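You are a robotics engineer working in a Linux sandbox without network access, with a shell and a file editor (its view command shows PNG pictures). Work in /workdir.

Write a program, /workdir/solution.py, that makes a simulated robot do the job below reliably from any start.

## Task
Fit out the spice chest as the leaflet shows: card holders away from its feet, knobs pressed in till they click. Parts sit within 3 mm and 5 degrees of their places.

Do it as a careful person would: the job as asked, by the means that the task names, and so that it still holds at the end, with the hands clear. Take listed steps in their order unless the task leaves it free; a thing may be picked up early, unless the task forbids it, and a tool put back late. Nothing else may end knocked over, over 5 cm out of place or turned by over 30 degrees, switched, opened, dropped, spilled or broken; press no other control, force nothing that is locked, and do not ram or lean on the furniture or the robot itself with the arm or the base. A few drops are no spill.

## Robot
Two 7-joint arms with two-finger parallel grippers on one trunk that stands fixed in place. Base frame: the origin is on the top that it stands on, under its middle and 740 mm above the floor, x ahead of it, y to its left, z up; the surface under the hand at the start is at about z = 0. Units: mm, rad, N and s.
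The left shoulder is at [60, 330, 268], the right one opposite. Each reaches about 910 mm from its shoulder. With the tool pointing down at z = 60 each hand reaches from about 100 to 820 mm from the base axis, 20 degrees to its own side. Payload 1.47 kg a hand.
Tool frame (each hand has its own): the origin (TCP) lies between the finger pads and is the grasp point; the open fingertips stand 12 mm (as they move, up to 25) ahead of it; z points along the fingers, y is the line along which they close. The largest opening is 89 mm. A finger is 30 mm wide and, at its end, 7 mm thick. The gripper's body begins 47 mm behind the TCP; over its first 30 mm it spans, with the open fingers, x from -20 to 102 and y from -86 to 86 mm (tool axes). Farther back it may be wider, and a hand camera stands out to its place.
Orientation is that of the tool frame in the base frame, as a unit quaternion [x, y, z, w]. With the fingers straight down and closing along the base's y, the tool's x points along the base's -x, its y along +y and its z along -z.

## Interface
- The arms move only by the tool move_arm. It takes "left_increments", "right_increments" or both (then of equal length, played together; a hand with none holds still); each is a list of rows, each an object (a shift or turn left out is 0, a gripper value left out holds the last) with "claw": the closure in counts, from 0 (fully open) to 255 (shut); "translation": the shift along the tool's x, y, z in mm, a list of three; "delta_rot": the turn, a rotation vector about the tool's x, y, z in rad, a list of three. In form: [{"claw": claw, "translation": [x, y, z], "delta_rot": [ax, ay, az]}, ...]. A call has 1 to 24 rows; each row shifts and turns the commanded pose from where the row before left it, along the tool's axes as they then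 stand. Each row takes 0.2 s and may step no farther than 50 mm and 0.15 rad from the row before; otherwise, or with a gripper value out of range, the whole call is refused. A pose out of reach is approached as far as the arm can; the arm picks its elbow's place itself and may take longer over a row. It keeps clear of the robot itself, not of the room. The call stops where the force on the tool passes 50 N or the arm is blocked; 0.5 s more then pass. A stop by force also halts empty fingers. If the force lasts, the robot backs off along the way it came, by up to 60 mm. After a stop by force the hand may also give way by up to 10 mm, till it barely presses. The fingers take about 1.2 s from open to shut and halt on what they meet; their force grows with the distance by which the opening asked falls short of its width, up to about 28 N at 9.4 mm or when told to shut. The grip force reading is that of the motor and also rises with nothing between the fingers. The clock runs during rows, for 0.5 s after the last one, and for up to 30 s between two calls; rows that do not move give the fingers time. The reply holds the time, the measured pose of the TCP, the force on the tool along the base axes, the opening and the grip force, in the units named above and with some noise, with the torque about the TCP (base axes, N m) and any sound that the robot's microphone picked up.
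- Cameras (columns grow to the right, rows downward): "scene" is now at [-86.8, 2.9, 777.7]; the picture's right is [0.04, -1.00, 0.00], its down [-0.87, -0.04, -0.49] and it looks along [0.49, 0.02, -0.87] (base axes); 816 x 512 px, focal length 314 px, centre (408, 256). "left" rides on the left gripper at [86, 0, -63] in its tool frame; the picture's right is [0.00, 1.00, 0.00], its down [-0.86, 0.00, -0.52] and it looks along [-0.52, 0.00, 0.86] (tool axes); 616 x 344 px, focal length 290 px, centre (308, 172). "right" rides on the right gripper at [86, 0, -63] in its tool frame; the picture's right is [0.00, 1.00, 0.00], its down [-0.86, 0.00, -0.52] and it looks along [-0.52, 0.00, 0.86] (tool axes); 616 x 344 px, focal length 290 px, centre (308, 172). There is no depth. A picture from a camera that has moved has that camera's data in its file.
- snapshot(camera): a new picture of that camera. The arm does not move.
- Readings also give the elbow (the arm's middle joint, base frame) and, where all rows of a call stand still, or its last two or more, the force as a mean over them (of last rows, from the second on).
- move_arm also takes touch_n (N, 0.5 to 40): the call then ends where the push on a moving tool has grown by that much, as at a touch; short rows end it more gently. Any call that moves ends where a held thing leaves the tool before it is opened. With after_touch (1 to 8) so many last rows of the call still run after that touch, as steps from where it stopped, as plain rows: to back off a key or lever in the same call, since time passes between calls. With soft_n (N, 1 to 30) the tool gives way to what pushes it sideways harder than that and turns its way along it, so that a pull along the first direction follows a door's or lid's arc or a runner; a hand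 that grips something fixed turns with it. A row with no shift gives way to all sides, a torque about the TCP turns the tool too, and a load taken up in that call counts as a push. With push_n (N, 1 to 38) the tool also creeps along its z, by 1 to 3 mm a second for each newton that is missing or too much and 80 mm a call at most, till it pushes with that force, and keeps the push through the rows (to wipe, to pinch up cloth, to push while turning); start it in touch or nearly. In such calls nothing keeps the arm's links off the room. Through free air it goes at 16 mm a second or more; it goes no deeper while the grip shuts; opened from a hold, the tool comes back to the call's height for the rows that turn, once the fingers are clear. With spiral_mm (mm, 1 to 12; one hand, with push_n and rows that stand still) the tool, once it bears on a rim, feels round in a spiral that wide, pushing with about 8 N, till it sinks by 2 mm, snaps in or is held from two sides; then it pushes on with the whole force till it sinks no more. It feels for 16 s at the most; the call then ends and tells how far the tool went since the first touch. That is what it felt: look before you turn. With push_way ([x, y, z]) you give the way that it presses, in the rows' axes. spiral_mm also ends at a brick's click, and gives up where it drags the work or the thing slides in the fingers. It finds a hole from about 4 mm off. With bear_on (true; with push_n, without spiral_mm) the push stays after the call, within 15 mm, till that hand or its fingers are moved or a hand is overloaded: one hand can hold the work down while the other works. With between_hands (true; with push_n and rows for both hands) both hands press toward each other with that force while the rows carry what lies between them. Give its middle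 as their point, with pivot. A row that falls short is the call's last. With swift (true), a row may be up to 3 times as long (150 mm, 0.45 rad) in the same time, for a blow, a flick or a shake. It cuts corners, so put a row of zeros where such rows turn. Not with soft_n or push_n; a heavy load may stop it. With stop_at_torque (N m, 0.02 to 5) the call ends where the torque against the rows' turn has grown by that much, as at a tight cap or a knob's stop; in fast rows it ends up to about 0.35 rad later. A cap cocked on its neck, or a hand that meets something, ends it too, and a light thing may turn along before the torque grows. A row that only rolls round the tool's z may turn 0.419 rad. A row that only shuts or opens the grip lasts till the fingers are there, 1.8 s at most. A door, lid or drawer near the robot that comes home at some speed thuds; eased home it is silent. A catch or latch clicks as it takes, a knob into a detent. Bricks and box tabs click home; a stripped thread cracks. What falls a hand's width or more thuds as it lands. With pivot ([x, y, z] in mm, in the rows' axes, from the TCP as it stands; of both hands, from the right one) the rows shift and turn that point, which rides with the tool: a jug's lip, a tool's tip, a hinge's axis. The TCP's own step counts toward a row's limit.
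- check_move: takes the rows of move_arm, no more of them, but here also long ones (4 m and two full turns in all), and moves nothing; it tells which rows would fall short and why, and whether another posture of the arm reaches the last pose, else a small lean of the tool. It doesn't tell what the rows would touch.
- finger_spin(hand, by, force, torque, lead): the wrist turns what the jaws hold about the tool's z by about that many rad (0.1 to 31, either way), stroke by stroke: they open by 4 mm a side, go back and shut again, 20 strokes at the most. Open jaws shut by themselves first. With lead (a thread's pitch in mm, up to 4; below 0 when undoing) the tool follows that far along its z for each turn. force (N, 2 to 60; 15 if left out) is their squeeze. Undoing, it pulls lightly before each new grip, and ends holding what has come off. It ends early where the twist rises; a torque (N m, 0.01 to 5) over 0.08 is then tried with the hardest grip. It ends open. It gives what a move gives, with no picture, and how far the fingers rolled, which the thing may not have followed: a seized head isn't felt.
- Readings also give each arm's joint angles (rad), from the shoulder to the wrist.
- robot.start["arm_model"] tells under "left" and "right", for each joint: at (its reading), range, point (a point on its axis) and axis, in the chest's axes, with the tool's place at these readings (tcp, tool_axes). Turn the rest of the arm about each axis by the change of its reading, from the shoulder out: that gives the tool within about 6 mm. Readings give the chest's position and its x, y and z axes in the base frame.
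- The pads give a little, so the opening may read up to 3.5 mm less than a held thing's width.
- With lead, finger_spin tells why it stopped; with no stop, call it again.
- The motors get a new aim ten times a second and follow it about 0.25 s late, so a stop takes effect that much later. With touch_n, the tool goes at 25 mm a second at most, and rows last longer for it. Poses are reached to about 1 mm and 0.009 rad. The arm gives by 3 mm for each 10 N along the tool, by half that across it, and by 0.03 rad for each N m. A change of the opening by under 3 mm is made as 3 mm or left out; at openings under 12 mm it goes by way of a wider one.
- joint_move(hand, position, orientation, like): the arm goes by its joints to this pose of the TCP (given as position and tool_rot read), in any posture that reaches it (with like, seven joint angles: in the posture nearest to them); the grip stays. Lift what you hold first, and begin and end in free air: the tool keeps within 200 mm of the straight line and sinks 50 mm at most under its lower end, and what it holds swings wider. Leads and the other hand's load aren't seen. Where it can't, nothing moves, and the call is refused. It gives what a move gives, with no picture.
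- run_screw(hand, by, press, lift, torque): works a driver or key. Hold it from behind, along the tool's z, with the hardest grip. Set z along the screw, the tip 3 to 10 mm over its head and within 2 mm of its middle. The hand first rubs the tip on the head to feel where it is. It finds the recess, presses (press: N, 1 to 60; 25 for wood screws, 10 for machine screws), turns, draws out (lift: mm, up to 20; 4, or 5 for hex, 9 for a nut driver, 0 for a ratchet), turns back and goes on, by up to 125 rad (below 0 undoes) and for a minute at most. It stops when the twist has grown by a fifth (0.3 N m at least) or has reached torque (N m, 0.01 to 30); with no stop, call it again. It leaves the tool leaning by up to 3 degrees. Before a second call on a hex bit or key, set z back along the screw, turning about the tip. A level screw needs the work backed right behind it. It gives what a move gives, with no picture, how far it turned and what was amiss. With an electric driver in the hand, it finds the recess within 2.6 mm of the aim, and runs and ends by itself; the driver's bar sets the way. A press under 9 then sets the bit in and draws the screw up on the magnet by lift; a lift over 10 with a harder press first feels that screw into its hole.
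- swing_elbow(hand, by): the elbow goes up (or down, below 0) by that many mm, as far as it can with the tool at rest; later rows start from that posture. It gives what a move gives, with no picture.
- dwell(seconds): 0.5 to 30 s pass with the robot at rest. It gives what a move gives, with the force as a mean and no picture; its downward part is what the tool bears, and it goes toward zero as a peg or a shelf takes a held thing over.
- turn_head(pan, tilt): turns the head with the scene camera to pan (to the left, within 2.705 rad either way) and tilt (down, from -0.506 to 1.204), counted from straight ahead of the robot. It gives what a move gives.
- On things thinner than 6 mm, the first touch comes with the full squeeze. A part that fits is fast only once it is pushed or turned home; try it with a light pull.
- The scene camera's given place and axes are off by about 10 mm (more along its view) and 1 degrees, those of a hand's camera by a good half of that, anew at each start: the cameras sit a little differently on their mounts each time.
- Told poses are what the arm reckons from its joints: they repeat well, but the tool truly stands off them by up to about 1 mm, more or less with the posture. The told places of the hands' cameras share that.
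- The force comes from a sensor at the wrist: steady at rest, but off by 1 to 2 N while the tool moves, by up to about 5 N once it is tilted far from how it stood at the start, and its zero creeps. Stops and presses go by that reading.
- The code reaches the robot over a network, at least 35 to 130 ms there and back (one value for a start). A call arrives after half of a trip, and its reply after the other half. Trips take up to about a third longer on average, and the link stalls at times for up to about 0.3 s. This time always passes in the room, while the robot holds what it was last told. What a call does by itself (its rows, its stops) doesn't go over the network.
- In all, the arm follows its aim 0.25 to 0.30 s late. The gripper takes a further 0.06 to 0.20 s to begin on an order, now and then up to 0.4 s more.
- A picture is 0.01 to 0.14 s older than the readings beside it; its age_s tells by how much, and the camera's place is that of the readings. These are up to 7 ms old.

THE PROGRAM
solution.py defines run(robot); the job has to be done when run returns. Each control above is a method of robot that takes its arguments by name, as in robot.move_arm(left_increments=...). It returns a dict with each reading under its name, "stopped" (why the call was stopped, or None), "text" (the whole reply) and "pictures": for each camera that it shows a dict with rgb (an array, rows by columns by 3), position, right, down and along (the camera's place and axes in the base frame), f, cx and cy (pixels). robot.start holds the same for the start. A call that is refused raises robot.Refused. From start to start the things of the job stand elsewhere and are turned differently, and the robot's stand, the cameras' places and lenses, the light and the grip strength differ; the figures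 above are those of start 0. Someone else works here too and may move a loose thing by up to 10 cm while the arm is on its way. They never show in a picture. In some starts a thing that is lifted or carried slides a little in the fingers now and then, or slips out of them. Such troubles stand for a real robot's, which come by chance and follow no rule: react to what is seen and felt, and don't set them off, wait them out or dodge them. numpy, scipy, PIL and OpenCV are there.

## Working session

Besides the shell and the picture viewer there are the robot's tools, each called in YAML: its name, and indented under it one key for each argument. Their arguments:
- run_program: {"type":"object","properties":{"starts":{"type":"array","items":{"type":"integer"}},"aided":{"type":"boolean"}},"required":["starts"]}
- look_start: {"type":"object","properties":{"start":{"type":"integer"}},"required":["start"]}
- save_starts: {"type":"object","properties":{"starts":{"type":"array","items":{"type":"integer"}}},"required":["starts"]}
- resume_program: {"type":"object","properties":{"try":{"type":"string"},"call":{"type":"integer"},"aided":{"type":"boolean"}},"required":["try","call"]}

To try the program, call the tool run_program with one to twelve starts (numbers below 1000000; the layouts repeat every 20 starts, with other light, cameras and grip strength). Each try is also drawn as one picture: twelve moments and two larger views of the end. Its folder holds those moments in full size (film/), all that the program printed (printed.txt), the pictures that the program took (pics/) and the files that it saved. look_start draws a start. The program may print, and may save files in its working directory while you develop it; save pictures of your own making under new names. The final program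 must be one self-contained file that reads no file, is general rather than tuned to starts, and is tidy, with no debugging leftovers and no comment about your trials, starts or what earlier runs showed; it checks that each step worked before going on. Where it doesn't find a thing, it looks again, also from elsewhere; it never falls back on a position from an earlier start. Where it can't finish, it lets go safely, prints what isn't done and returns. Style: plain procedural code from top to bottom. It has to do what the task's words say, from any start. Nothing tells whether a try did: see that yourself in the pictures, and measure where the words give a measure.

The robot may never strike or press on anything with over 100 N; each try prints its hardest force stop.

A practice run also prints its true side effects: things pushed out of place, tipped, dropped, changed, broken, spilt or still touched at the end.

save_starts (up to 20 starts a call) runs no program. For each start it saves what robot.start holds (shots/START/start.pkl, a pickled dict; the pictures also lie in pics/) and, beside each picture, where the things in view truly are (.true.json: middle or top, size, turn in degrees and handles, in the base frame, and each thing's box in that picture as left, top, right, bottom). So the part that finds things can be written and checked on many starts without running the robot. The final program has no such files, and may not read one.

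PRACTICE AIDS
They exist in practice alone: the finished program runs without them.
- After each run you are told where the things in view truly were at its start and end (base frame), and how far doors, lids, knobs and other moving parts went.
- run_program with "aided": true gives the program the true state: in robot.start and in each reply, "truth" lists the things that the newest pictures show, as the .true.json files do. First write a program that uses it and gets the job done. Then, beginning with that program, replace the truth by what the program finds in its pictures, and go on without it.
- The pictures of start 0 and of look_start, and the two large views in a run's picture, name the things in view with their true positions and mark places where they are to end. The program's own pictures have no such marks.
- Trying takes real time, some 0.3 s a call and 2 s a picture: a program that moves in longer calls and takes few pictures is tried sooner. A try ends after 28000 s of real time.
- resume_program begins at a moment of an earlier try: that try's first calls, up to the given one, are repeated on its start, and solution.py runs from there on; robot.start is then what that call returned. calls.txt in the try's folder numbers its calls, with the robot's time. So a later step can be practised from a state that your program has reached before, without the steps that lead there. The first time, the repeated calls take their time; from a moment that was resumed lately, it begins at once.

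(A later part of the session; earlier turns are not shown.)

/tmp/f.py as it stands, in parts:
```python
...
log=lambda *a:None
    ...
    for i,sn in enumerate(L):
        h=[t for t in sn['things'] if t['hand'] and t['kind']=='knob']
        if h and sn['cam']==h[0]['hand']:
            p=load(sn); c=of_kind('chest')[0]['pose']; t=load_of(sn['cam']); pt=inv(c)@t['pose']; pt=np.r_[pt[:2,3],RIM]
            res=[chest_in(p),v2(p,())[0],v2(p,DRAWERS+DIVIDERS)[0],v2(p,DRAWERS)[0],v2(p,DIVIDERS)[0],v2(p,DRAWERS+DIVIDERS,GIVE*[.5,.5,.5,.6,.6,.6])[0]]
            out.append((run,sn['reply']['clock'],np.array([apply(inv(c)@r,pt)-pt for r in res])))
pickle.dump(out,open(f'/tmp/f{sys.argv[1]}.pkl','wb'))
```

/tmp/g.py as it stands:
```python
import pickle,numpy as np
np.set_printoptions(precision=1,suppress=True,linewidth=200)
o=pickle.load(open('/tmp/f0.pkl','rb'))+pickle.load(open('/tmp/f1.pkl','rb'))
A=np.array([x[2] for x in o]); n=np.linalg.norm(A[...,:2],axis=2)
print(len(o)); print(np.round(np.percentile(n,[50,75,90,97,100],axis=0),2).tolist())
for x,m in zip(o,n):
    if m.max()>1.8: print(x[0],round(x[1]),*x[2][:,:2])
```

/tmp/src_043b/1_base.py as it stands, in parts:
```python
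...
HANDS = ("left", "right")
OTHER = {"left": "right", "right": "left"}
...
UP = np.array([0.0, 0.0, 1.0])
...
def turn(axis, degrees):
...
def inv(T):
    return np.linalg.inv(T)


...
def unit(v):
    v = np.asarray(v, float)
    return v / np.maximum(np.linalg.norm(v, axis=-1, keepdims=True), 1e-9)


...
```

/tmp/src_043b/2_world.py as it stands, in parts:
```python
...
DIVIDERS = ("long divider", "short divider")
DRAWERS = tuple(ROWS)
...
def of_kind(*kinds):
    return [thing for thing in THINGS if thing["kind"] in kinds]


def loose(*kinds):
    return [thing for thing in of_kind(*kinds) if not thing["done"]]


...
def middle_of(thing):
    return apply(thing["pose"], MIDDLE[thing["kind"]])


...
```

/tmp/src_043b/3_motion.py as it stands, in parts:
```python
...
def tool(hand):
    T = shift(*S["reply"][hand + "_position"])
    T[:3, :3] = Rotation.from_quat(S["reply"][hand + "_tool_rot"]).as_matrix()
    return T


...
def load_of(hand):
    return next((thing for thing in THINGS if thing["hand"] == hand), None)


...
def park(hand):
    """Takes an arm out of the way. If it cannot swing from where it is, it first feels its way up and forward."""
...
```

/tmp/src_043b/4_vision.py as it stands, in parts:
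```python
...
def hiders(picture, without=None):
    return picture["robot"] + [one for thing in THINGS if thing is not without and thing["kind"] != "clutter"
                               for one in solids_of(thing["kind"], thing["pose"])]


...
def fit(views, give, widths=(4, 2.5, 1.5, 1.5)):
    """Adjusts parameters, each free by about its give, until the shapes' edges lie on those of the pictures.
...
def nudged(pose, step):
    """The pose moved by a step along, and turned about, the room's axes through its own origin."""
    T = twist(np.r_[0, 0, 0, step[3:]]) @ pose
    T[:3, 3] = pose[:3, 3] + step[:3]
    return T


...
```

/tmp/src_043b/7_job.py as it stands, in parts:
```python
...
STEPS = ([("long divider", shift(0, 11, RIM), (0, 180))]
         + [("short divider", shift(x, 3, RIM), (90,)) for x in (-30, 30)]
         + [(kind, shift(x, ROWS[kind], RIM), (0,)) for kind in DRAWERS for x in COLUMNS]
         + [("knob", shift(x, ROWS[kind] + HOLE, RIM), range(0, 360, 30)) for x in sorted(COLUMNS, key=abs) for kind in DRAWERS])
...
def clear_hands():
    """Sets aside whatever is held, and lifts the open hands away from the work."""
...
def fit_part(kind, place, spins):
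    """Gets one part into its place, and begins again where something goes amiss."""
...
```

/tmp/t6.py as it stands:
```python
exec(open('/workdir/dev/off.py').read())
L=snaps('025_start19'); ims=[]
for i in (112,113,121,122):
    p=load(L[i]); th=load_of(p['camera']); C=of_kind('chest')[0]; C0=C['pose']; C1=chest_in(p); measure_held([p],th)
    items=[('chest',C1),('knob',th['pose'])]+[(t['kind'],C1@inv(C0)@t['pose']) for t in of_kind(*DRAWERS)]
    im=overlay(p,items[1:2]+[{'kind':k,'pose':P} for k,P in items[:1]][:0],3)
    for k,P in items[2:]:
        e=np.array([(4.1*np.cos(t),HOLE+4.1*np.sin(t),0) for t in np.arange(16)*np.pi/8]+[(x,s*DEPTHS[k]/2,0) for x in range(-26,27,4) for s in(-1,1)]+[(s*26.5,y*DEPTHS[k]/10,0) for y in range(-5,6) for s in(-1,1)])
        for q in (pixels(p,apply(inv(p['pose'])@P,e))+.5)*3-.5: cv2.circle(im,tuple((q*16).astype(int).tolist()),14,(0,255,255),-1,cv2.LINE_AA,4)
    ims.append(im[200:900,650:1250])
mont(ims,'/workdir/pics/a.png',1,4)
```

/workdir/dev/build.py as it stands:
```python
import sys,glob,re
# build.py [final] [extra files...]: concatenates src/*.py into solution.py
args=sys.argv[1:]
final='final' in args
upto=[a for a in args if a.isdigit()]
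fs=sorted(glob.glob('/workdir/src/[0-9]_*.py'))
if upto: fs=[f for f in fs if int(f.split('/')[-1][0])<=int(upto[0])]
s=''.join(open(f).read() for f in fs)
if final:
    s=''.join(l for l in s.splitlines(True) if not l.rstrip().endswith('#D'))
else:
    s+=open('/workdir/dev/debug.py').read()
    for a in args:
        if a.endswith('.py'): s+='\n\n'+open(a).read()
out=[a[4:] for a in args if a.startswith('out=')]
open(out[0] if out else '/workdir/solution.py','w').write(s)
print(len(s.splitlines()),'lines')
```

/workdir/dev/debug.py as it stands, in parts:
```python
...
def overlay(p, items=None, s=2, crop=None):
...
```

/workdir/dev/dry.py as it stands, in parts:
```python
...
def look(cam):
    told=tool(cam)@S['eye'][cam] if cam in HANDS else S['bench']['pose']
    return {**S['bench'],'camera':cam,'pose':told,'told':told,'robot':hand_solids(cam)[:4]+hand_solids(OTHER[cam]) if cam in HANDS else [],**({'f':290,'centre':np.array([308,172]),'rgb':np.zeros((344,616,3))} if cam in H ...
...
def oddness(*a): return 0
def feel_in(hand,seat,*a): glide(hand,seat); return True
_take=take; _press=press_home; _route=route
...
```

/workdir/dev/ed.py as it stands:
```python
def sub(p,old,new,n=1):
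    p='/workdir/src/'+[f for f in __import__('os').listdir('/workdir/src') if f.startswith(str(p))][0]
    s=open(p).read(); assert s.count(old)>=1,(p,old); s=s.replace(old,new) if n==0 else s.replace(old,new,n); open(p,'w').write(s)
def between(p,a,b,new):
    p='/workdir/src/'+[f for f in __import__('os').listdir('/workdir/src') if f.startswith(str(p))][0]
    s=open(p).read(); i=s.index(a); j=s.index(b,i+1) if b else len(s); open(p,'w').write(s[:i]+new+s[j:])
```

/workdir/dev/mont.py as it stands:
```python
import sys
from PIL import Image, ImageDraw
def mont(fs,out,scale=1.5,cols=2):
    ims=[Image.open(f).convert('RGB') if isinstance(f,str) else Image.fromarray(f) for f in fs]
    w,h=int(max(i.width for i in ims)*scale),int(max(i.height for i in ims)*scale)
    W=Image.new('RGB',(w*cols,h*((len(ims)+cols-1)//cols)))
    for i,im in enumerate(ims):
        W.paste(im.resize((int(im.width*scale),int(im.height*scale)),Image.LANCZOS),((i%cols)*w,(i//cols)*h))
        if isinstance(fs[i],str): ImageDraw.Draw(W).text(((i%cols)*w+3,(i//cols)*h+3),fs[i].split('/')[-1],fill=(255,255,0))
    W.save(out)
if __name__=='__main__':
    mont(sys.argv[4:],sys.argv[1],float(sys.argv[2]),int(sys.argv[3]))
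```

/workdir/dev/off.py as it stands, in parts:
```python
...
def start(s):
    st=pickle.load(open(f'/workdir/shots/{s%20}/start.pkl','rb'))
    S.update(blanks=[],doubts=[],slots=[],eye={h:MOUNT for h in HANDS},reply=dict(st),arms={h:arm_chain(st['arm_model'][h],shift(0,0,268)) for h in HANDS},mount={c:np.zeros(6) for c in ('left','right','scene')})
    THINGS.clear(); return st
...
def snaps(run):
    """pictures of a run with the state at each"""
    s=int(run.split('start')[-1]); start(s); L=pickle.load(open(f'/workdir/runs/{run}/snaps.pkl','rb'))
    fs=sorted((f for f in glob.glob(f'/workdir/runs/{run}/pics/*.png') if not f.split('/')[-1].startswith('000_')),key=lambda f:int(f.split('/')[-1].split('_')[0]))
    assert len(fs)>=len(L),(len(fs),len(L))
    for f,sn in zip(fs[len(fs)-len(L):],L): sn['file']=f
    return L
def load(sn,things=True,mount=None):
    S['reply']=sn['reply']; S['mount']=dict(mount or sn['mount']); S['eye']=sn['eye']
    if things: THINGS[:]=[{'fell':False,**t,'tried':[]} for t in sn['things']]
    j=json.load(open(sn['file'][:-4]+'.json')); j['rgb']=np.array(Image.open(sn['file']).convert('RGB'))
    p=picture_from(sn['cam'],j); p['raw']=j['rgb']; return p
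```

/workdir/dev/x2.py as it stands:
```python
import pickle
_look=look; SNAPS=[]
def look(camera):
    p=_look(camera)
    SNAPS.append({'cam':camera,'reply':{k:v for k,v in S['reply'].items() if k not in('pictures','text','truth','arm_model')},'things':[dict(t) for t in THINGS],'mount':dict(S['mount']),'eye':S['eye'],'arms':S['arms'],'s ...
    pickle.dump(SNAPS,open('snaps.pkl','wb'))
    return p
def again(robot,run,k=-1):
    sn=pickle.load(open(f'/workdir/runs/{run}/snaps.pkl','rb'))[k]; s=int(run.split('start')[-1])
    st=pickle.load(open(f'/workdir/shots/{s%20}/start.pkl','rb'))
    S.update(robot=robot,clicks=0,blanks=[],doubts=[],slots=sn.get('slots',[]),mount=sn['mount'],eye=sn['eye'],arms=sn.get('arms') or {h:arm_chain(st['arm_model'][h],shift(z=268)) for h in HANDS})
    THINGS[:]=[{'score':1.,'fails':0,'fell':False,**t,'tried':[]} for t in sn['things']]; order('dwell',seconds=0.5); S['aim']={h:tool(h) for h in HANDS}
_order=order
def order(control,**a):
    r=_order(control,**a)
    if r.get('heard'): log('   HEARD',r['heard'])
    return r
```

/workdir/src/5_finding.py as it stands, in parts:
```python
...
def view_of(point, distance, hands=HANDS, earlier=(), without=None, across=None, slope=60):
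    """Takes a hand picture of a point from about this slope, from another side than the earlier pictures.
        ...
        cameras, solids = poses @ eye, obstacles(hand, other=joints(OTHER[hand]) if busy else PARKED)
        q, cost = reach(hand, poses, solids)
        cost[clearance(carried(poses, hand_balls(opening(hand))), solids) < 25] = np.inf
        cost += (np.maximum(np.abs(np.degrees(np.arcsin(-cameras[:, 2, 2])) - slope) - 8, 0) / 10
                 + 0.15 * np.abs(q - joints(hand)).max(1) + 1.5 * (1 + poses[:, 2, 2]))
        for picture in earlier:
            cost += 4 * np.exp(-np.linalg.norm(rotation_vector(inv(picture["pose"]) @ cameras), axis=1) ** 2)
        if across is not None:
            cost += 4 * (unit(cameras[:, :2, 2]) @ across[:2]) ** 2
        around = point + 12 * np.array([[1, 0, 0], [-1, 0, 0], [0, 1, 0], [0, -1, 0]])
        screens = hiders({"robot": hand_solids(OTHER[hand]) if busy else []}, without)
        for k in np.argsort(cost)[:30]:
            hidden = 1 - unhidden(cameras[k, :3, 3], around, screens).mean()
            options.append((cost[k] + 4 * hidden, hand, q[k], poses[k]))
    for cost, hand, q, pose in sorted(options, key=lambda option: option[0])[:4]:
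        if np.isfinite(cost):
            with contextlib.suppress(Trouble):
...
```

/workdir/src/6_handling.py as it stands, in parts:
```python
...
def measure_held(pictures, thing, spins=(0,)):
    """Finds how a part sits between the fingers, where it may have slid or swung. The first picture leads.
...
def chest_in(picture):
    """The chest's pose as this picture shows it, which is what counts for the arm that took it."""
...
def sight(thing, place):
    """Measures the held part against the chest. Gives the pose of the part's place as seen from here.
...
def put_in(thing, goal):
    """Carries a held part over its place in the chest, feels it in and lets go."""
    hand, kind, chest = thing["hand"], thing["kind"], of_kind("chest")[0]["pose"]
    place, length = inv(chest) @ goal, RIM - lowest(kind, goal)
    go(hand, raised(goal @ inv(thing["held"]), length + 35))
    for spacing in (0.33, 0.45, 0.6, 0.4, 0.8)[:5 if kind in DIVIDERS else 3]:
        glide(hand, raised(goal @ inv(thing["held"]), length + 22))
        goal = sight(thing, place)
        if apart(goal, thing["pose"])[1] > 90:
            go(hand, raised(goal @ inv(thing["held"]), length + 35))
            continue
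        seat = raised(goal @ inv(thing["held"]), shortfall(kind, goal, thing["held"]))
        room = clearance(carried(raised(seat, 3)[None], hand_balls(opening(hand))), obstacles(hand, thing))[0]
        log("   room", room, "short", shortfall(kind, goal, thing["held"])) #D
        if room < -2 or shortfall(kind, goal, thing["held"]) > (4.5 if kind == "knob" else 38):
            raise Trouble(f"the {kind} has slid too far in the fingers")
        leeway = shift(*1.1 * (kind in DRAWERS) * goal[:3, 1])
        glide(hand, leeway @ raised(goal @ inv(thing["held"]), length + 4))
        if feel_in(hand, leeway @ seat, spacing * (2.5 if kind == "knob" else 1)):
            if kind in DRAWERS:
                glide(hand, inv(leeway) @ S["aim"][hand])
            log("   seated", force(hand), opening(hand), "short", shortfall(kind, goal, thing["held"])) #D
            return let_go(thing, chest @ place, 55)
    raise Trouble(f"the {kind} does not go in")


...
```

```bash
cd /workdir; sed -e "s/t\['hand'\] and t\['kind'\]=='knob'/t['hand'] and t['kind']!='knob' and inv(np.array([c['pose'] for c in sn['things'] if c['kind']=='chest'][0]))[0]@t['pose'][:,3]<100 and abs(inv(np.array([c['pose'] for c in sn['things'] if c['kind']=='chest'][0]))[:2]@t['pose'][:,3]).max()<90/" -e "s/if h and sn\['cam'\]==h\[0\]\['hand'\]:/if h and sn['cam']!='scene':/" -e "s/t=load_of(sn\['cam'\])/t=load_of(h[0]['hand'])/" -e "s/res=\[.*/r3=v2(p,DRAWERS+DIVIDERS); res=[chest_in(p),v2(p,())[0],r3[0]]/" -e "s/out.append((run,/out.append((run+' '+t['kind']+' '+str(sn['cam']==h[0]['hand'])+' %.2f'%r3[1],/" /tmp/f.py > /tmp/f2.py; (python3 /tmp/f2.py 0 & python3 /tmp/f2.py 1; wait); python3 /tmp/g.py; python3 - <<'E'
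import glob,re,numpy as np,collections
R=collections.defaultdict(list)
for f in sorted(glob.glob('/workdir/runs/0[34]*/log.txt')):
    if int(f.split('/')[3][:3]) not in (31,43) or '216' in f: continue
    L=open(f).read().split('\n')
    for i,l in enumerate(L):
        if ' held ' in l and 'room' in L[i+1]:
            k=-1; ok=False
            for m in L[i+1:i+26]:
                if 'peck' in m: k=int(m.split()[2])
                elif 'seated' in m: ok=True; break
                elif 'room' not in m and 'STOP' not in m: break
            R[l.split()[2]].append(k if ok else 10)
for k,v in R.items(): print(k,np.bincount(v))
E
```

```text
338
[[0.71, 0.71, 0.74], [1.08, 1.08, 1.15], [1.49, 1.49, 1.5], [2.07, 2.07, 2.17], [2.38, 2.38, 2.41]]
043_start216 short divider False 0.88 898 [-1.5  1.3] [-1.5  1.3] [-1.5  1.3]
043_start216 short divider False 0.89 953 [-1.8  1.3] [-1.8  1.3] [-1.8  1.3]
043_start216 short divider False 0.86 1009 [-1.5  1.8] [-1.5  1.8] [-1.6  1.8]
043_start216 short divider False 0.87 1107 [-1.4  1.6] [-1.4  1.6] [-1.4  1.6]
043_start216 short divider False 0.84 1162 [-1.6  1.7] [-1.6  1.7] [-1.6  1.7]
043_start216 short divider False 0.88 1217 [-1.5  1.5] [-1.5  1.5] [-1.5  1.5]
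043_start216 short divider False 0.87 1272 [-1.3  1.5] [-1.3  1.5] [-1.3  1.6]
043_start216 short divider False 0.89 1328 [-1.2  1.6] [-1.2  1.6] [-1.2  1.6]
043_start216 short divider False 0.87 1427 [-1.4  1.3] [-1.4  1.3] [-1.4  1.3]
043_start216 short divider False 0.89 1533 [-1.2  1.5] [-1.2  1.5] [-1.3  1.5]
043_start216 short divider False 0.89 1644 [-1.4  1.8] [-1.4  1.8] [-1.4  1.8]
043_start216 short divider True 0.71 1750 [-0.8 -1.8] [-0.8 -1.8] [-0.8 -1.6]
043_start216 short divider True 0.66 1803 [-1.4 -1.9] [-1.4 -1.9] [-1.4 -1.7]
043_start216 short divider False 0.88 1818 [-1.8 -0.5] [-1.8 -0.5] [-1.8 -0.5]
043_start216 short divider True 0.65 1858 [-0.6 -1.8] [-0.6 -1.8] [-0.7 -1.5]
043_start216 short divider True 0.72 1962 [-0.7 -1.7] [-0.7 -1.7] [-0.8 -1.5]
031_start111 long divider False 0.84 149 [1.8 1. ] [1.8 1. ] [1.8 1. ]
031_start111 short divider False 0.83 200 [2.3 0.6] [2.3 0.6] [2.2 0.5]
031_start111 short divider False 0.85 254 [1.9 0.5] [1.9 0.5] [1.8 0.5]
031_start111 deep drawer True 0.73 308 [2.1 0.9] [2.1 0.9] [2. 1.]
031_start111 deep drawer True 0.83 368 [2.  0.9] [2.  0.9] [1.9 1.2]
031_start111 deep drawer True 0.77 458 [2.  0.4] [2.  0.4] [2.  0.4]
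031_start111 shallow drawer True 0.75 610 [1.9 0.9] [1.9 0.9] [2.2 0.8]
031_start111 shallow drawer True 0.80 658 [2.  0.5] [2.  0.5] [2.1 1. ]
031_start115 long divider True 0.79 130 [ 1.3 -1.3] [ 1.3 -1.3] [ 1.3 -1.3]
long [21  0  1  0  0  0  1  0  0  0  1]
short [29  4  1  2  3  3  1  1  0  2]
deep [69]
shallow [68  0  0  0  0  0  1]
knob [102  16   5   6   3   3   3   0   0   0  15]
```

```bash
cd /workdir; python3 - <<'E'
exec(open('dev/ed.py').read())
between(6,'def chest_in(picture):','def sight(','''def chest_in(picture):
    """The chest's pose as this picture shows it, with what is fitted so far. That is what counts for the arm that took it."""
    chest, into = of_kind("chest")[0], inv(picture["pose"])
    parts = [chest] + [thing for thing in of_kind(*DIVIDERS, *DRAWERS) if thing["done"]]
    x, share = fit([(picture, part["kind"], hiders(picture, part),
                     lambda x, place=inv(chest["pose"]) @ part["pose"]: into @ nudged(chest["pose"], x) @ place) for part in parts],
                   np.array([2, 2, 1, 0.003, 0.003, 0.004]))
    log("   chest", share, x[:3] @ chest["pose"][:3, :3], np.degrees(x[3:])) #D
    return nudged(chest["pose"], x)


''')
E
cat > /tmp/d.py <<'E'
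exec(open('/workdir/dev/off.py').read())
ims=[];ims2=[]
for run,clocks in (('043_start206',(941,942,1133,1346,1483)),('043_start209',(1233,)),('043_start218',(1348,)),('031_start106',(1398,))):
  L=snaps(run)
  for i,sn in enumerate(L):
    if any(t['hand'] and t['kind']=='knob' for t in sn['things']) and round(sn['reply']['clock']) in clocks:
        p=load(L[i]); t=load_of(L[i]['cam']); nominal=tool(t['hand'])@inv(t['grip']['pose']); measure_held([p],t)
        p['raw']=255*(p['raw']/255.)**0.6
        for l,pose in ((ims,t['pose']),(ims2,nominal)):
            l.append(overlay(p,[('knob',pose)],s=4)[4*180:4*290,4*280:4*345])
Image.fromarray(np.vstack([np.hstack(ims),np.hstack(ims2)])).save('/workdir/pics/a.png')
E
python3 /tmp/d.py
```

```text
 941.5    held knob 0.67 0.91 [-0.47  0.14  0.59] [-0.03  1.47  0.02]
1133.2    held knob 0.67 0.86 [-3.09  0.17  3.37] [ 0.01  3.53 -0.02]
1346.1    held knob 0.62 0.77 [-3.66  0.23  4.11] [-0.04  5.35  0.01]
1483.2    held knob 0.68 0.78 [-1.79  0.19  3.93] [-0.04 -0.86  0.01]
1233.2    held knob 0.61 0.74 [-5.4   0.23  6.07] [-0.01 23.4  -0.03]
1348.2    held knob 0.72 0.72 [-3.07  0.24  3.18] [-0.07 21.96  0.05]
1398.3    held knob 0.76 0.75 [-1.96  0.04  1.86] [-0.03 20.7   0.03]
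```

View /workdir/pics/a.png

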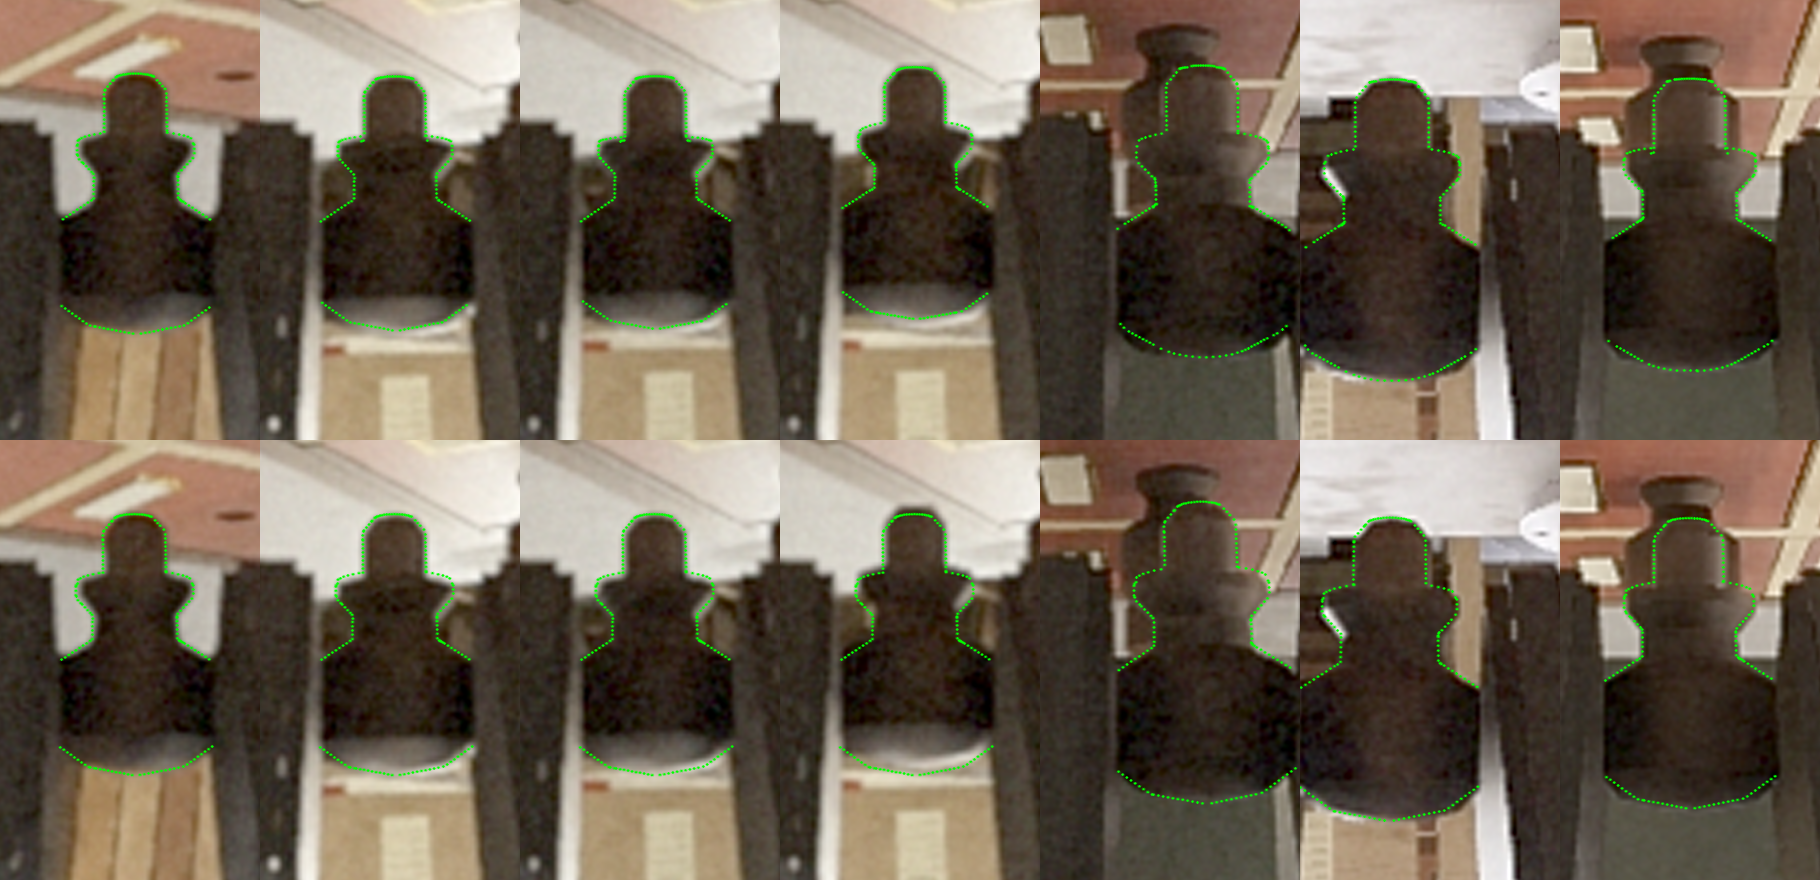

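```bash
cd /workdir; python3 - <<'E'
exec(open('dev/ed.py').read())
between(6,'def sight(','def feel_in(','''def side_view(thing, chest, distance):
    """The other hand's picture of a held part, placed so that the chest stands in it at the given pose."""
    hand = thing["hand"]
    picture = view_of(middle_of(thing) - 25 * UP, distance, [OTHER[hand]], without=thing, across=tool(hand)[:3, 0], slope=35)
    picture["pose"] = chest @ inv(chest_in(picture)) @ picture["pose"]
    return picture


def sight(thing, place, again):
    """Measures the held part against the chest. Gives the pose of the part's place as seen from here.

    The other hand looks too at a divider, which shows only its edge to the hand that holds it, and at a part
    that did not go in.
    """
    hand, kind = thing["hand"], thing["kind"]
    pictures = [look(hand)]
    chest = chest_in(pictures[0])
    if kind in DIVIDERS:
        pictures.insert(0, side_view(thing, chest, 290))
    elif again:
        with contextlib.suppress(Trouble):
            pictures.append(side_view(thing, chest, 220))
    park(OTHER[hand])
    measure_held(pictures, thing, (0, 180) if kind == "short divider" else (0,))
    return chest @ place


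''')
sub(6,'''    for spacing in (0.33, 0.45, 0.6, 0.4, 0.8)[:5 if kind in DIVIDERS else 3]:
''','''    for attempt, spacing in enumerate((0.33, 0.45, 0.6, 0.4, 0.8)[:5 if kind in DIVIDERS else 3]):
''')
sub(6,'goal = sight(thing, place)','goal = sight(thing, place, attempt > 0)')
sub(5,'cost += 4 * (unit(cameras[:, :2, 2]) @ across[:2]) ** 2','cost += 4 * (unit(cameras[:, :2, 2]) @ unit(across[:2])) ** 2')
E
cat dev/x4.py; cat dev/dry.py; grep -n "" runs/043_start206/calls.txt | awk '{print}' | sed -n '1,3p'; grep -n " 109[0-9]\.\| 110[0-9]\." runs/043_start206/calls.txt | cut -c1-150
```

```text
import json,glob
from PIL import Image
def bench_from(run,k):
    L=pickle.load(open(f'/workdir/runs/{run}/snaps.pkl','rb'))
    fs=sorted((f for f in glob.glob(f'/workdir/runs/{run}/pics/*.png') if not f.split('/')[-1].startswith('000_')),key=lambda f:int(f.split('/')[-1].split('_')[0]))
    f=fs[len(fs)-len(L):][k]; j=json.load(open(f[:-4]+'.json')); j['rgb']=np.array(Image.open(f).convert('RGB'))
    r=S['reply']; S['reply']=L[k]['reply']; S['bench']=picture_from('scene',j); S['reply']=r
def run(robot):
    global glance,find,move_on
    again(robot,'031_start102',121); bench_from('031_start102',117)
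    g,f,m=glance,find,move_on
    def m1(*a):
        global glance,find,move_on
        glance,find,move_on=g,f,m; return True
    glance=lambda k:None; find=lambda k:[t for t in loose('knob') if t['pose'][2,3]>70][0]; move_on=m1
    find('knob')['tried']=[('left',np.eye(4))]
    try: fit_part(*STEPS[-1])
    except Trouble as e: print('STOPPED',e)
    clear_hands()
# dry.py STARTS: kinematic dry run of the whole job with vision replaced by the truth
src=open('/workdir/dev/t6.py').read().split("if __name__")[0]; exec(src)
VERB='-v' in sys.argv
class Fake:
    class Refused(Exception): pass
    def __init__(s,st): s.r={k:v for k,v in st.items() if k!='pictures'}; s.r.update(stopped=None,clock=0); s.n=0
    def put(s,hand,q):
        T=forward(S['arms'][hand],q)[0][0]; s.r=dict(s.r); s.r[hand+'_joint angles']=np.array(q); s.r[hand+'_position']=T[:3,3]; s.r[hand+'_tool_rot']=Rotation.from_matrix(T[:3,:3]).as_quat(); s.r['stopped']=None; return s.r
    def joint_move(s,hand,position,like,orientation): s.n+=1; s.r['clock']+=2; return s.put(hand,like)
    def turn_head(s,**a): return s.r
    def move_arm(s,touch_n=None,**a):
        s.n+=1; s.r['clock']+=1
        for key,rows in a.items():
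            hand=key.split('_')[0]; T=S['aim'][hand]; q=joints(hand)
            for row in rows:
                if 'claw' in row:
                    s.r=dict(s.r); s.r[hand+'_grip_width']=max(OPEN-0.349*row['claw'],s.width if row['claw']>250 else 0); s.r['stopped']=None; continue
                T=T@twist(np.r_[row['translation'],row['delta_rot']]); q2,ok=inverse(S['arms'][hand],T[None],q[None]); q=q2[0]
                if not ok[0] and apart(forward(S['arms'][hand],q)[0][0],T)[0]>3: NOTES.append('glide out of reach'); VERB and print('  OOR',T[:3,3],q,apart(forward(S['arms'][hand],q)[0][0],T))
                g=clearance(arm_balls(S['arms'][hand],q)[1],obstacles(hand,other=joints(OTHER[hand])))[0]
                if g<5: NOTES.append('arm gap'); VERB and print('  GAP',g,T[:3,3],q)
                s.put(hand,q)
            if touch_n and abs(rows[0]['translation'][2])+abs(rows[0]['translation'][0])<4.3 and s.touch: s.r['stopped']='touch as was asked'; S['clicks']+=1
        return s.r
def look(cam):
    told=tool(cam)@S['eye'][cam] if cam in HANDS else S['bench']['pose']
    return {**S['bench'],'camera':cam,'pose':told,'told':told,'robot':hand_solids(cam)[:4]+hand_solids(OTHER[cam]) if cam in HANDS else [],**({'f':290,'centre':np.array([308,172]),'rgb':np.zeros((344,616,3))} if cam in HANDS else {})}
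def match_near(p,kind,poses,span,solids):
    e=outward(kind,apply(inv(poses[0]),p['pose'][:3,3]))[0][:,:3]; e=apply(poses[0],e)
    shown=(within(p,pixels(p,apply(inv(p['pose']),e)))&unhidden(p['pose'][:3,3],e,solids)).mean()
    if shown<0.3: NOTES.append(f'{kind} shown {shown:.2f}')
    return .9,shown,poses[0]
def refine(p,kind,pose,*a,**k): return pose,.9
def measure_held(*a): pass
def chest_in(p): return of_kind('chest')[0]['pose']
def locate_chest(p,pose): return .9,pose
def correct_camera(*a): return .9
def glance(kinds): head_view(0,1)
def recognise(p,kinds,place,span,solids,rests=None):
    t=min(loose(*kinds),key=lambda t:np.linalg.norm(middle_of(t)-place)); return [(.9,t['pose'],t['kind'])]
def scores(p,kind,pose,solids,*a): return [.9],[match_near(p,kind,[pose],0,solids)[1]]
def search(p,kind,poses,*a): return .9,poses[0]
def shows_in_place(*a): return True
def oddness(*a): return 0
def feel_in(hand,seat,*a): glide(hand,seat); return True
_take=take; _press=press_home; _route=route
def take(thing,hand,grip): S['robot'].width=grip['width']; _take(thing,hand,grip); S['robot'].width=0
def press_home(thing):
    S['robot'].touch=True
    try: _press(thing)
    finally: S['robot'].touch=False
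def route(hand,goal,attempt):
    t=time.time()
    try: w=_route(hand,goal,attempt)
    except Trouble: NOTES.append('NO ROUTE'); VERB and print('  NOROUTE',hand,joints(hand),goal,tool(hand)[:3,3],forward(S['arms'][hand],goal)[0][0,:3,3]); pickle.dump((hand,goal,S['reply'],THINGS),open('/tmp/nr.pkl','wb')); raise
    finally: STAT['rt']+=time.time()-t
    STAT[len(w)]+=1; return w
def log(*a):
    if VERB: print(*[("%.2f" % x if isinstance(x, (float, np.floating)) else x) for x in a])
    elif 'TROUBLE' in a[0] or 'failed' in a[0]: NOTES.append(' '.join(map(str,a)))
    if a[0]=='PLAN': PL.append(f"{a[1][0]}{a[2][0].upper()}{'' if a[3] else '*'}{a[4]:.0f}")
import collections
def setup(s):
    global C
    C=world(s); st=S['reply']; S.update(clicks=0,blanks=[],doubts=[],eye={h:MOUNT for h in HANDS}); r=S['robot']=Fake(st); r.width=0; r.touch=False; S['reply']=r.r
    for h in HANDS: S['reply']=r.put(h,joints(h))
    S['aim']={h:tool(h) for h in HANDS}
    p=S['bench']; u,v=np.meshgrid(np.arange(p['rgb'].shape[1]),np.arange(p['rgb'].shape[0])); d=np.dstack([(u-p['centre'][0])/p['f'],(v-p['centre'][1])/p['f'],np.ones(u.shape)])@p['pose'][:3,:3].T
    P=apply(inv(C),(p['pose'][:3,3]-d*(p['pose'][2,3]/np.minimum(d[...,2:],-1e-3))).reshape(-1,3)).reshape(d.shape); p['colours'][...,1]=(np.abs(P[...,0])<730)&(np.abs(P[...,1])<450)
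    for t in of_kind(*DIVIDERS): t['sure']=True; S['slots']+=turns(t['pose'],(0,180))
if __name__=='__main__':
  for s in [int(a) for a in sys.argv[1:] if a.isdigit()]:
    NOTES=[];PL=[];STAT=collections.Counter(); t0=time.time(); setup(s)
    try:
        for h in HANDS: park(h)
        for h in HANDS: calibrate(h,False)
        head_view(0,1); rack=of_kind('rack')[0]; ps=[]
        for k in range(2): ps.append(view_of(apply(rack["pose"], [0, 0, 40]), 250, HANDS, ps, rack, rack["pose"][:3, 0]))
        for st in STEPS:
            if not loose(st[0]): NOTES.append('unknown '+st[0]); continue
            fit_part(*st)
    except Trouble as e: NOTES.append(f'STOPPED {e}')
    print(s,round(heading(C)),'%.0fs'%(time.time()-t0),S['robot'].n,'calls',{k:round(v) for k,v in STAT.items()},' '.join(PL),dict(collections.Counter(NOTES)),flush=True)
1:1 3.7 s joint_move
2:2 5.9 s joint_move
3:3 8.0 s joint_move
647:647 1090.3 s move_arm
648:648 1091.9 s move_arm
649:649 1094.4 s joint_move
650:650 1096.8 s joint_move
651:651 1097.9 s turn_head
652:652 1098.0 s snapshot
653:653 1100.6 s joint_move
654:654 1102.2 s joint_move
655:655 1102.3 s snapshot
656:656 1107.7 s joint_move
657:657 1107.7 s snapshot
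```

```bash
cd /workdir; python3 - <<'E'
import pickle
L=pickle.load(open('runs/043_start206/snaps.pkl','rb'))
print([(i,s['cam'],round(s['reply']['clock']),sum(t['done'] for t in s['things'])) for i,s in enumerate(L) if 1090<s['reply']['clock']<1140])
L=pickle.load(open('runs/043_start208/snaps.pkl','rb'))
print([(i,s['cam'],round(s['reply']['clock']),sum(t['done'] for t in s['things'])) for i,s in enumerate(L) if 1330<s['reply']['clock']<1390])
L=pickle.load(open('runs/043_start216/snaps.pkl','rb'))
print([(i,s['cam'],round(s['reply']['clock']),sum(t['done'] for t in s['things'])) for i,s in enumerate(L) if 410<s['reply']['clock']<440])
E
grep -n " 13[456][0-9]\." runs/043_start208/calls.txt | grep -i "snap\|head"; grep -n " 4[123][0-9]\.[0-9] s" runs/043_start216/calls.txt | grep -i "snap\|head"
```

```text
[(84, 'scene', 1098, 12), (85, 'left', 1102, 12), (86, 'left', 1108, 12), (87, 'left', 1120, 12), (88, 'left', 1133, 12)]
[(103, 'left', 1364, 14), (104, 'right', 1375, 14), (105, 'left', 1386, 14), (106, 'left', 1390, 14)]
[(33, 'scene', 421, 2), (34, 'right', 427, 2), (35, 'right', 436, 2)]
770:770 1363.8 s snapshot
198:198 420.6 s turn_head
199:199 420.7 s snapshot
202:202 427.1 s snapshot
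207:207 436.2 s snapshot
```

```bash
cd /workdir; python3 - <<'E'
import pickle
for r,a,b in (('043_start208',1290,1345),('043_start201',150,260)):
    L=pickle.load(open(f'runs/{r}/snaps.pkl','rb'))
    print([(i,s['cam'],round(s['reply']['clock'],1),sum(t['done'] for t in s['things'])) for i,s in enumerate(L) if a<s['reply']['clock']<b])
E
grep -n " 13[0-3][0-9]\.[0-9] s" runs/043_start208/calls.txt | grep -i "snap\|head"; grep -n " [12][0-9][0-9]\.[0-9] s" runs/043_start201/calls.txt | grep -i -A1 "head"
```

```text
[(100, 'right', 1299.6, 13), (101, 'scene', 1316.1, 14), (102, 'scene', 1329.6, 14)]
[(18, 'scene', 177.2, 1), (19, 'left', 184.9, 1), (20, 'left', 195.4, 1), (21, 'right', 201.8, 1), (22, 'scene', 236.4, 2), (23, 'left', 245.3, 2), (24, 'left', 256.5, 2)]
764:764 1316.1 s turn_head
765:765 1316.2 s snapshot
766:766 1329.6 s turn_head
767:767 1329.7 s snapshot
41:41 114.8 s turn_head
42:42 114.8 s snapshot
--
77:77 177.2 s turn_head
78:78 177.3 s snapshot
--
115:115 236.4 s turn_head
116:116 236.5 s snapshot
--
152:152 292.4 s turn_head
153:153 292.5 s snapshot
```

```bash
cd /workdir; cat > dev/x7.py <<'E'
import json,glob
from PIL import Image
def run(robot):
    c=robot.start['clock']
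    name,k,steps=('043_start206',84,STEPS[12:13]) if 1000<c<1200 else ('043_start208',101,STEPS[14:]) if c>1200 else ('043_start201',18,STEPS[1:3])
    again(robot,name,k)
    if c<300:
        a,b=loose('short divider'); a['pose']=a['pose']@turn('z',180); b['pose']=b['pose']@turn('z',180); b['sure']=False
    try:
        for s in steps: fit_part(*s)
    except Trouble as e: print('STOPPED',e)
    clear_hands()
    for h in HANDS: park(h)
E
python3 dev/build.py dev/x2.py dev/x7.py; (timeout 300 python3 dev/dry.py 0 & timeout 300 python3 dev/dry.py 6; wait)
```

```text
2083 lines
0 -135 28s 516 calls {'rt': 4, 2: 100, 3: 12, 4: 1} lL0 sL0 sL0 dL2 dR1 dR1 sL0 sL0 sR0 kR*4 kR1 kR*4 kR1 kL1 kR*8 kR1 kL1 kR*4 kR1 {'knob shown 0.22': 1, 'knob shown 0.00': 1}
6 -90 34s 589 calls {'rt': 5, 2: 109, 3: 22} lL3 sL4 sL4 dL3 dR*5 dR0 dL*5 dR0 sL2 sR0 sR0 kR0 kL*10 kL1 kL*7 kL1 kR1 kL*4 kL1 kL1 {'knob shown 0.00': 3}
```

resume_program:
  try: "043_start201"
  call: 78

```text
start 201: the program ran to its end; ended at 331 s after 103 calls; force stops 0; side effects: none; picture: runs/044_start201/film.png
truly, at the start (base frame, mm): long divider middle [714.0, 297.0, 43.0], turned -135.0 degrees; short divider middle [622.0, 389.0, 43.0], turned -135.0 degrees; short divider middle [668.0, 343.0, 43.0], turned -135.0 degrees; deep drawer middle [127.0, -109.0, 37.0], turned -43.0 degrees; deep drawer middle [241.0, 14.0, 37.0], turned 21.0 degrees; deep drawer middle [237.0, -281.0, 37.0], turned -150.0 degrees; shallow drawer middle [333.0, 49.0, 37.0], turned 177.0 degrees; shallow drawer middle [305.0, -40.0, 37.0], turned -132.0 degrees; shallow drawer middle [257.0, 206.0, 37.0], turned -143.0 degrees; turned knob middle [466.0, -12.0, 8.0], turned 2.0 degrees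; turned knob middle [403.0, -205.0, 8.0], turned -87.0 degrees; turned knob middle [388.0, -240.0, 8.0], turned 65.0 degrees; turned knob middle [283.0, -111.0, 8.0], turned 160.0 degrees; turned knob middle [473.0, 20.0, 8.0], turned -91.0 degrees; turned knob middle [308.0, -206.0, 8.0], turned -44.0 degrees; spice chest middle [451.0, 185.0, 42.0], turned -135.0 degrees
truly, at the end (base frame, mm): long divider middle [459.0, 178.0, 42.0], turned -135.0 degrees; short divider middle [474.0, 205.0, 42.0], turned -45.0 degrees; short divider middle [432.0, 163.0, 42.0], turned -45.0 degrees; deep drawer middle [127.0, -109.0, 37.0], turned -43.0 degrees; deep drawer middle [241.0, 14.0, 37.0], turned 21.0 degrees; deep drawer middle [237.0, -281.0, 37.0], turned -150.0 degrees; shallow drawer middle [333.0, 49.0, 37.0], turned 177.0 degrees; shallow drawer middle [305.0, -40.0, 37.0], turned -132.0 degrees; shallow drawer middle [257.0, 206.0, 37.0], turned -143.0 degrees; turned knob middle [466.0, -12.0, 8.0], turned 2.0 degrees; turned knob middle [403.0, -205.0, 8.0], turned -87.0 degrees; turned knob middle [388.0, -240.0, 8.0], turned 65.0 degrees; turned knob middle [283.0, -111.0, 8.0], turned 160.0 degrees; turned knob middle [473.0, 20.0, 8.0], turned -91.0 degrees; turned knob middle [308.0, -206.0, 8.0], turned -44.0 degrees
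```

resume_program:
  try: "043_start206"
  call: 652

```text
start 206: the program ran to its end; ended at 1177 s after 49 calls; force stops 0; side effects: none; picture: runs/045_start206/film.png
truly, at the start (base frame, mm): long divider middle [345.0, 565.0, 43.0], turned -90.0 degrees; short divider middle [280.0, 565.0, 43.0], turned -90.0 degrees; deep drawer middle [289.0, 107.0, 37.0], turned -88.0 degrees; deep drawer middle [92.0, 107.0, 37.0], turned -68.0 degrees; deep drawer middle [144.0, -179.0, 37.0], turned -131.0 degrees; shallow drawer middle [388.0, 357.0, 37.0], turned 94.0 degrees; shallow drawer middle [218.0, 25.0, 37.0], turned -73.0 degrees; shallow drawer middle [420.0, -162.0, 37.0], turned -132.0 degrees; turned knob middle [416.0, -17.0, 25.0], turned -74.0 degrees; turned knob middle [113.0, 200.0, 8.0], turned 115.0 degrees; turned knob middle [386.0, 106.0, 8.0], turned 148.0 degrees; turned knob middle [436.0, -81.0, 8.0], turned -67.0 degrees; turned knob middle [505.0, 52.0, 8.0], turned -22.0 degrees; turned knob middle [355.0, 168.0, 8.0], turned 64.0 degrees; leaflet middle [537.0, 357.0, 133.0], turned -91.0 degrees; spice chest middle [238.0, 300.0, 42.0], turned -90.0 degrees
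truly, at the end (base frame, mm): long divider middle [248.0, 300.0, 42.0], turned 90.0 degrees; short divider middle [240.0, 330.0, 42.0], turned 0.0 degrees; short divider middle [240.0, 270.0, 42.0], turned 0.0 degrees; deep drawer middle [214.0, 300.0, 42.0], turned -90.0 degrees; deep drawer middle [215.0, 361.0, 42.0], turned -90.0 degrees; deep drawer middle [214.0, 240.0, 42.0], turned -90.0 degrees; shallow drawer middle [275.0, 300.0, 42.0], turned -90.0 degrees; shallow drawer middle [275.0, 360.0, 42.0], turned -90.0 degrees; shallow drawer middle [274.0, 240.0, 42.0], turned -90.0 degrees; turned knob middle [416.0, -17.0, 25.0], turned -74.0 degrees; turned knob middle [271.0, 300.0, 86.0], turned 164.0 degrees; turned knob middle [386.0, 106.0, 8.0], turned 148.0 degrees; turned knob middle [211.0, 361.0, 86.0], turned 15.0 degrees; turned knob middle [271.0, 360.0, 86.0], turned -15.0 degrees; turned knob middle [210.0, 300.0, 86.0], turned -75.0 degrees
```

resume_program:
  try: "043_start208"
  call: 765

```text
start 208: the program ran to its end; ended at 1556 s after 126 calls; force stops 0; side effects: none; picture: runs/046_start208/film.png
truly, at the start (base frame, mm): long divider middle [679.0, 332.0, 43.0], turned -135.0 degrees; short divider middle [587.0, 424.0, 43.0], turned -135.0 degrees; short divider middle [633.0, 378.0, 43.0], turned -135.0 degrees; deep drawer middle [208.0, 240.0, 37.0], turned 85.0 degrees; deep drawer middle [188.0, 30.0, 37.0], turned -27.0 degrees; deep drawer middle [108.0, -135.0, 37.0], turned -150.0 degrees; shallow drawer middle [466.0, 43.0, 37.0], turned 47.0 degrees; shallow drawer middle [295.0, 55.0, 37.0], turned 71.0 degrees; shallow drawer middle [125.0, 95.0, 37.0], turned 146.0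 degrees; turned knob middle [367.0, -162.0, 8.0], turned -87.0 degrees; turned knob middle [236.0, -75.0, 8.0], turned -85.0 degrees; turned knob middle [419.0, -162.0, 9.0], turned 71.0 degrees; turned knob middle [386.0, -199.0, 8.0], turned -137.0 degrees; turned knob middle [334.0, -219.0, 8.0], turned -156.0 degrees; turned knob middle [261.0, -191.0, 8.0], turned -105.0 degrees; spice chest middle [416.0, 221.0, 42.0], turned -135.0 degrees
truly, at the end (base frame, mm): long divider middle [424.0, 214.0, 42.0], turned -135.0 degrees; short divider middle [439.0, 241.0, 42.0], turned -45.0 degrees; short divider middle [397.0, 198.0, 42.0], turned -45.0 degrees; deep drawer middle [442.0, 280.0, 42.0], turned -135.0 degrees; deep drawer middle [400.0, 238.0, 42.0], turned -135.0 degrees; deep drawer middle [357.0, 195.0, 42.0], turned -135.0 degrees; shallow drawer middle [400.0, 153.0, 42.0], turned -135.0 degrees; shallow drawer middle [442.0, 195.0, 42.0], turned -135.0 degrees; shallow drawer middle [485.0, 238.0, 42.0], turned -135.0 degrees; turned knob middle [482.0, 241.0, 86.0], turned 151.0 degrees; turned knob middle [354.0, 198.0, 86.0], turned -90.0 degrees; turned knob middle [439.0, 198.0, 86.0], turned 149.0 degrees; turned knob middle [440.0, 283.0, 86.0], turned 151.0 degrees; turned knob middle [397.0, 241.0, 86.0], turned -179.0 degrees; turned knob middle [397.0, 156.0, 86.0], turned 153.0 degrees
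Trying again: the knob is no longer where it was.
```

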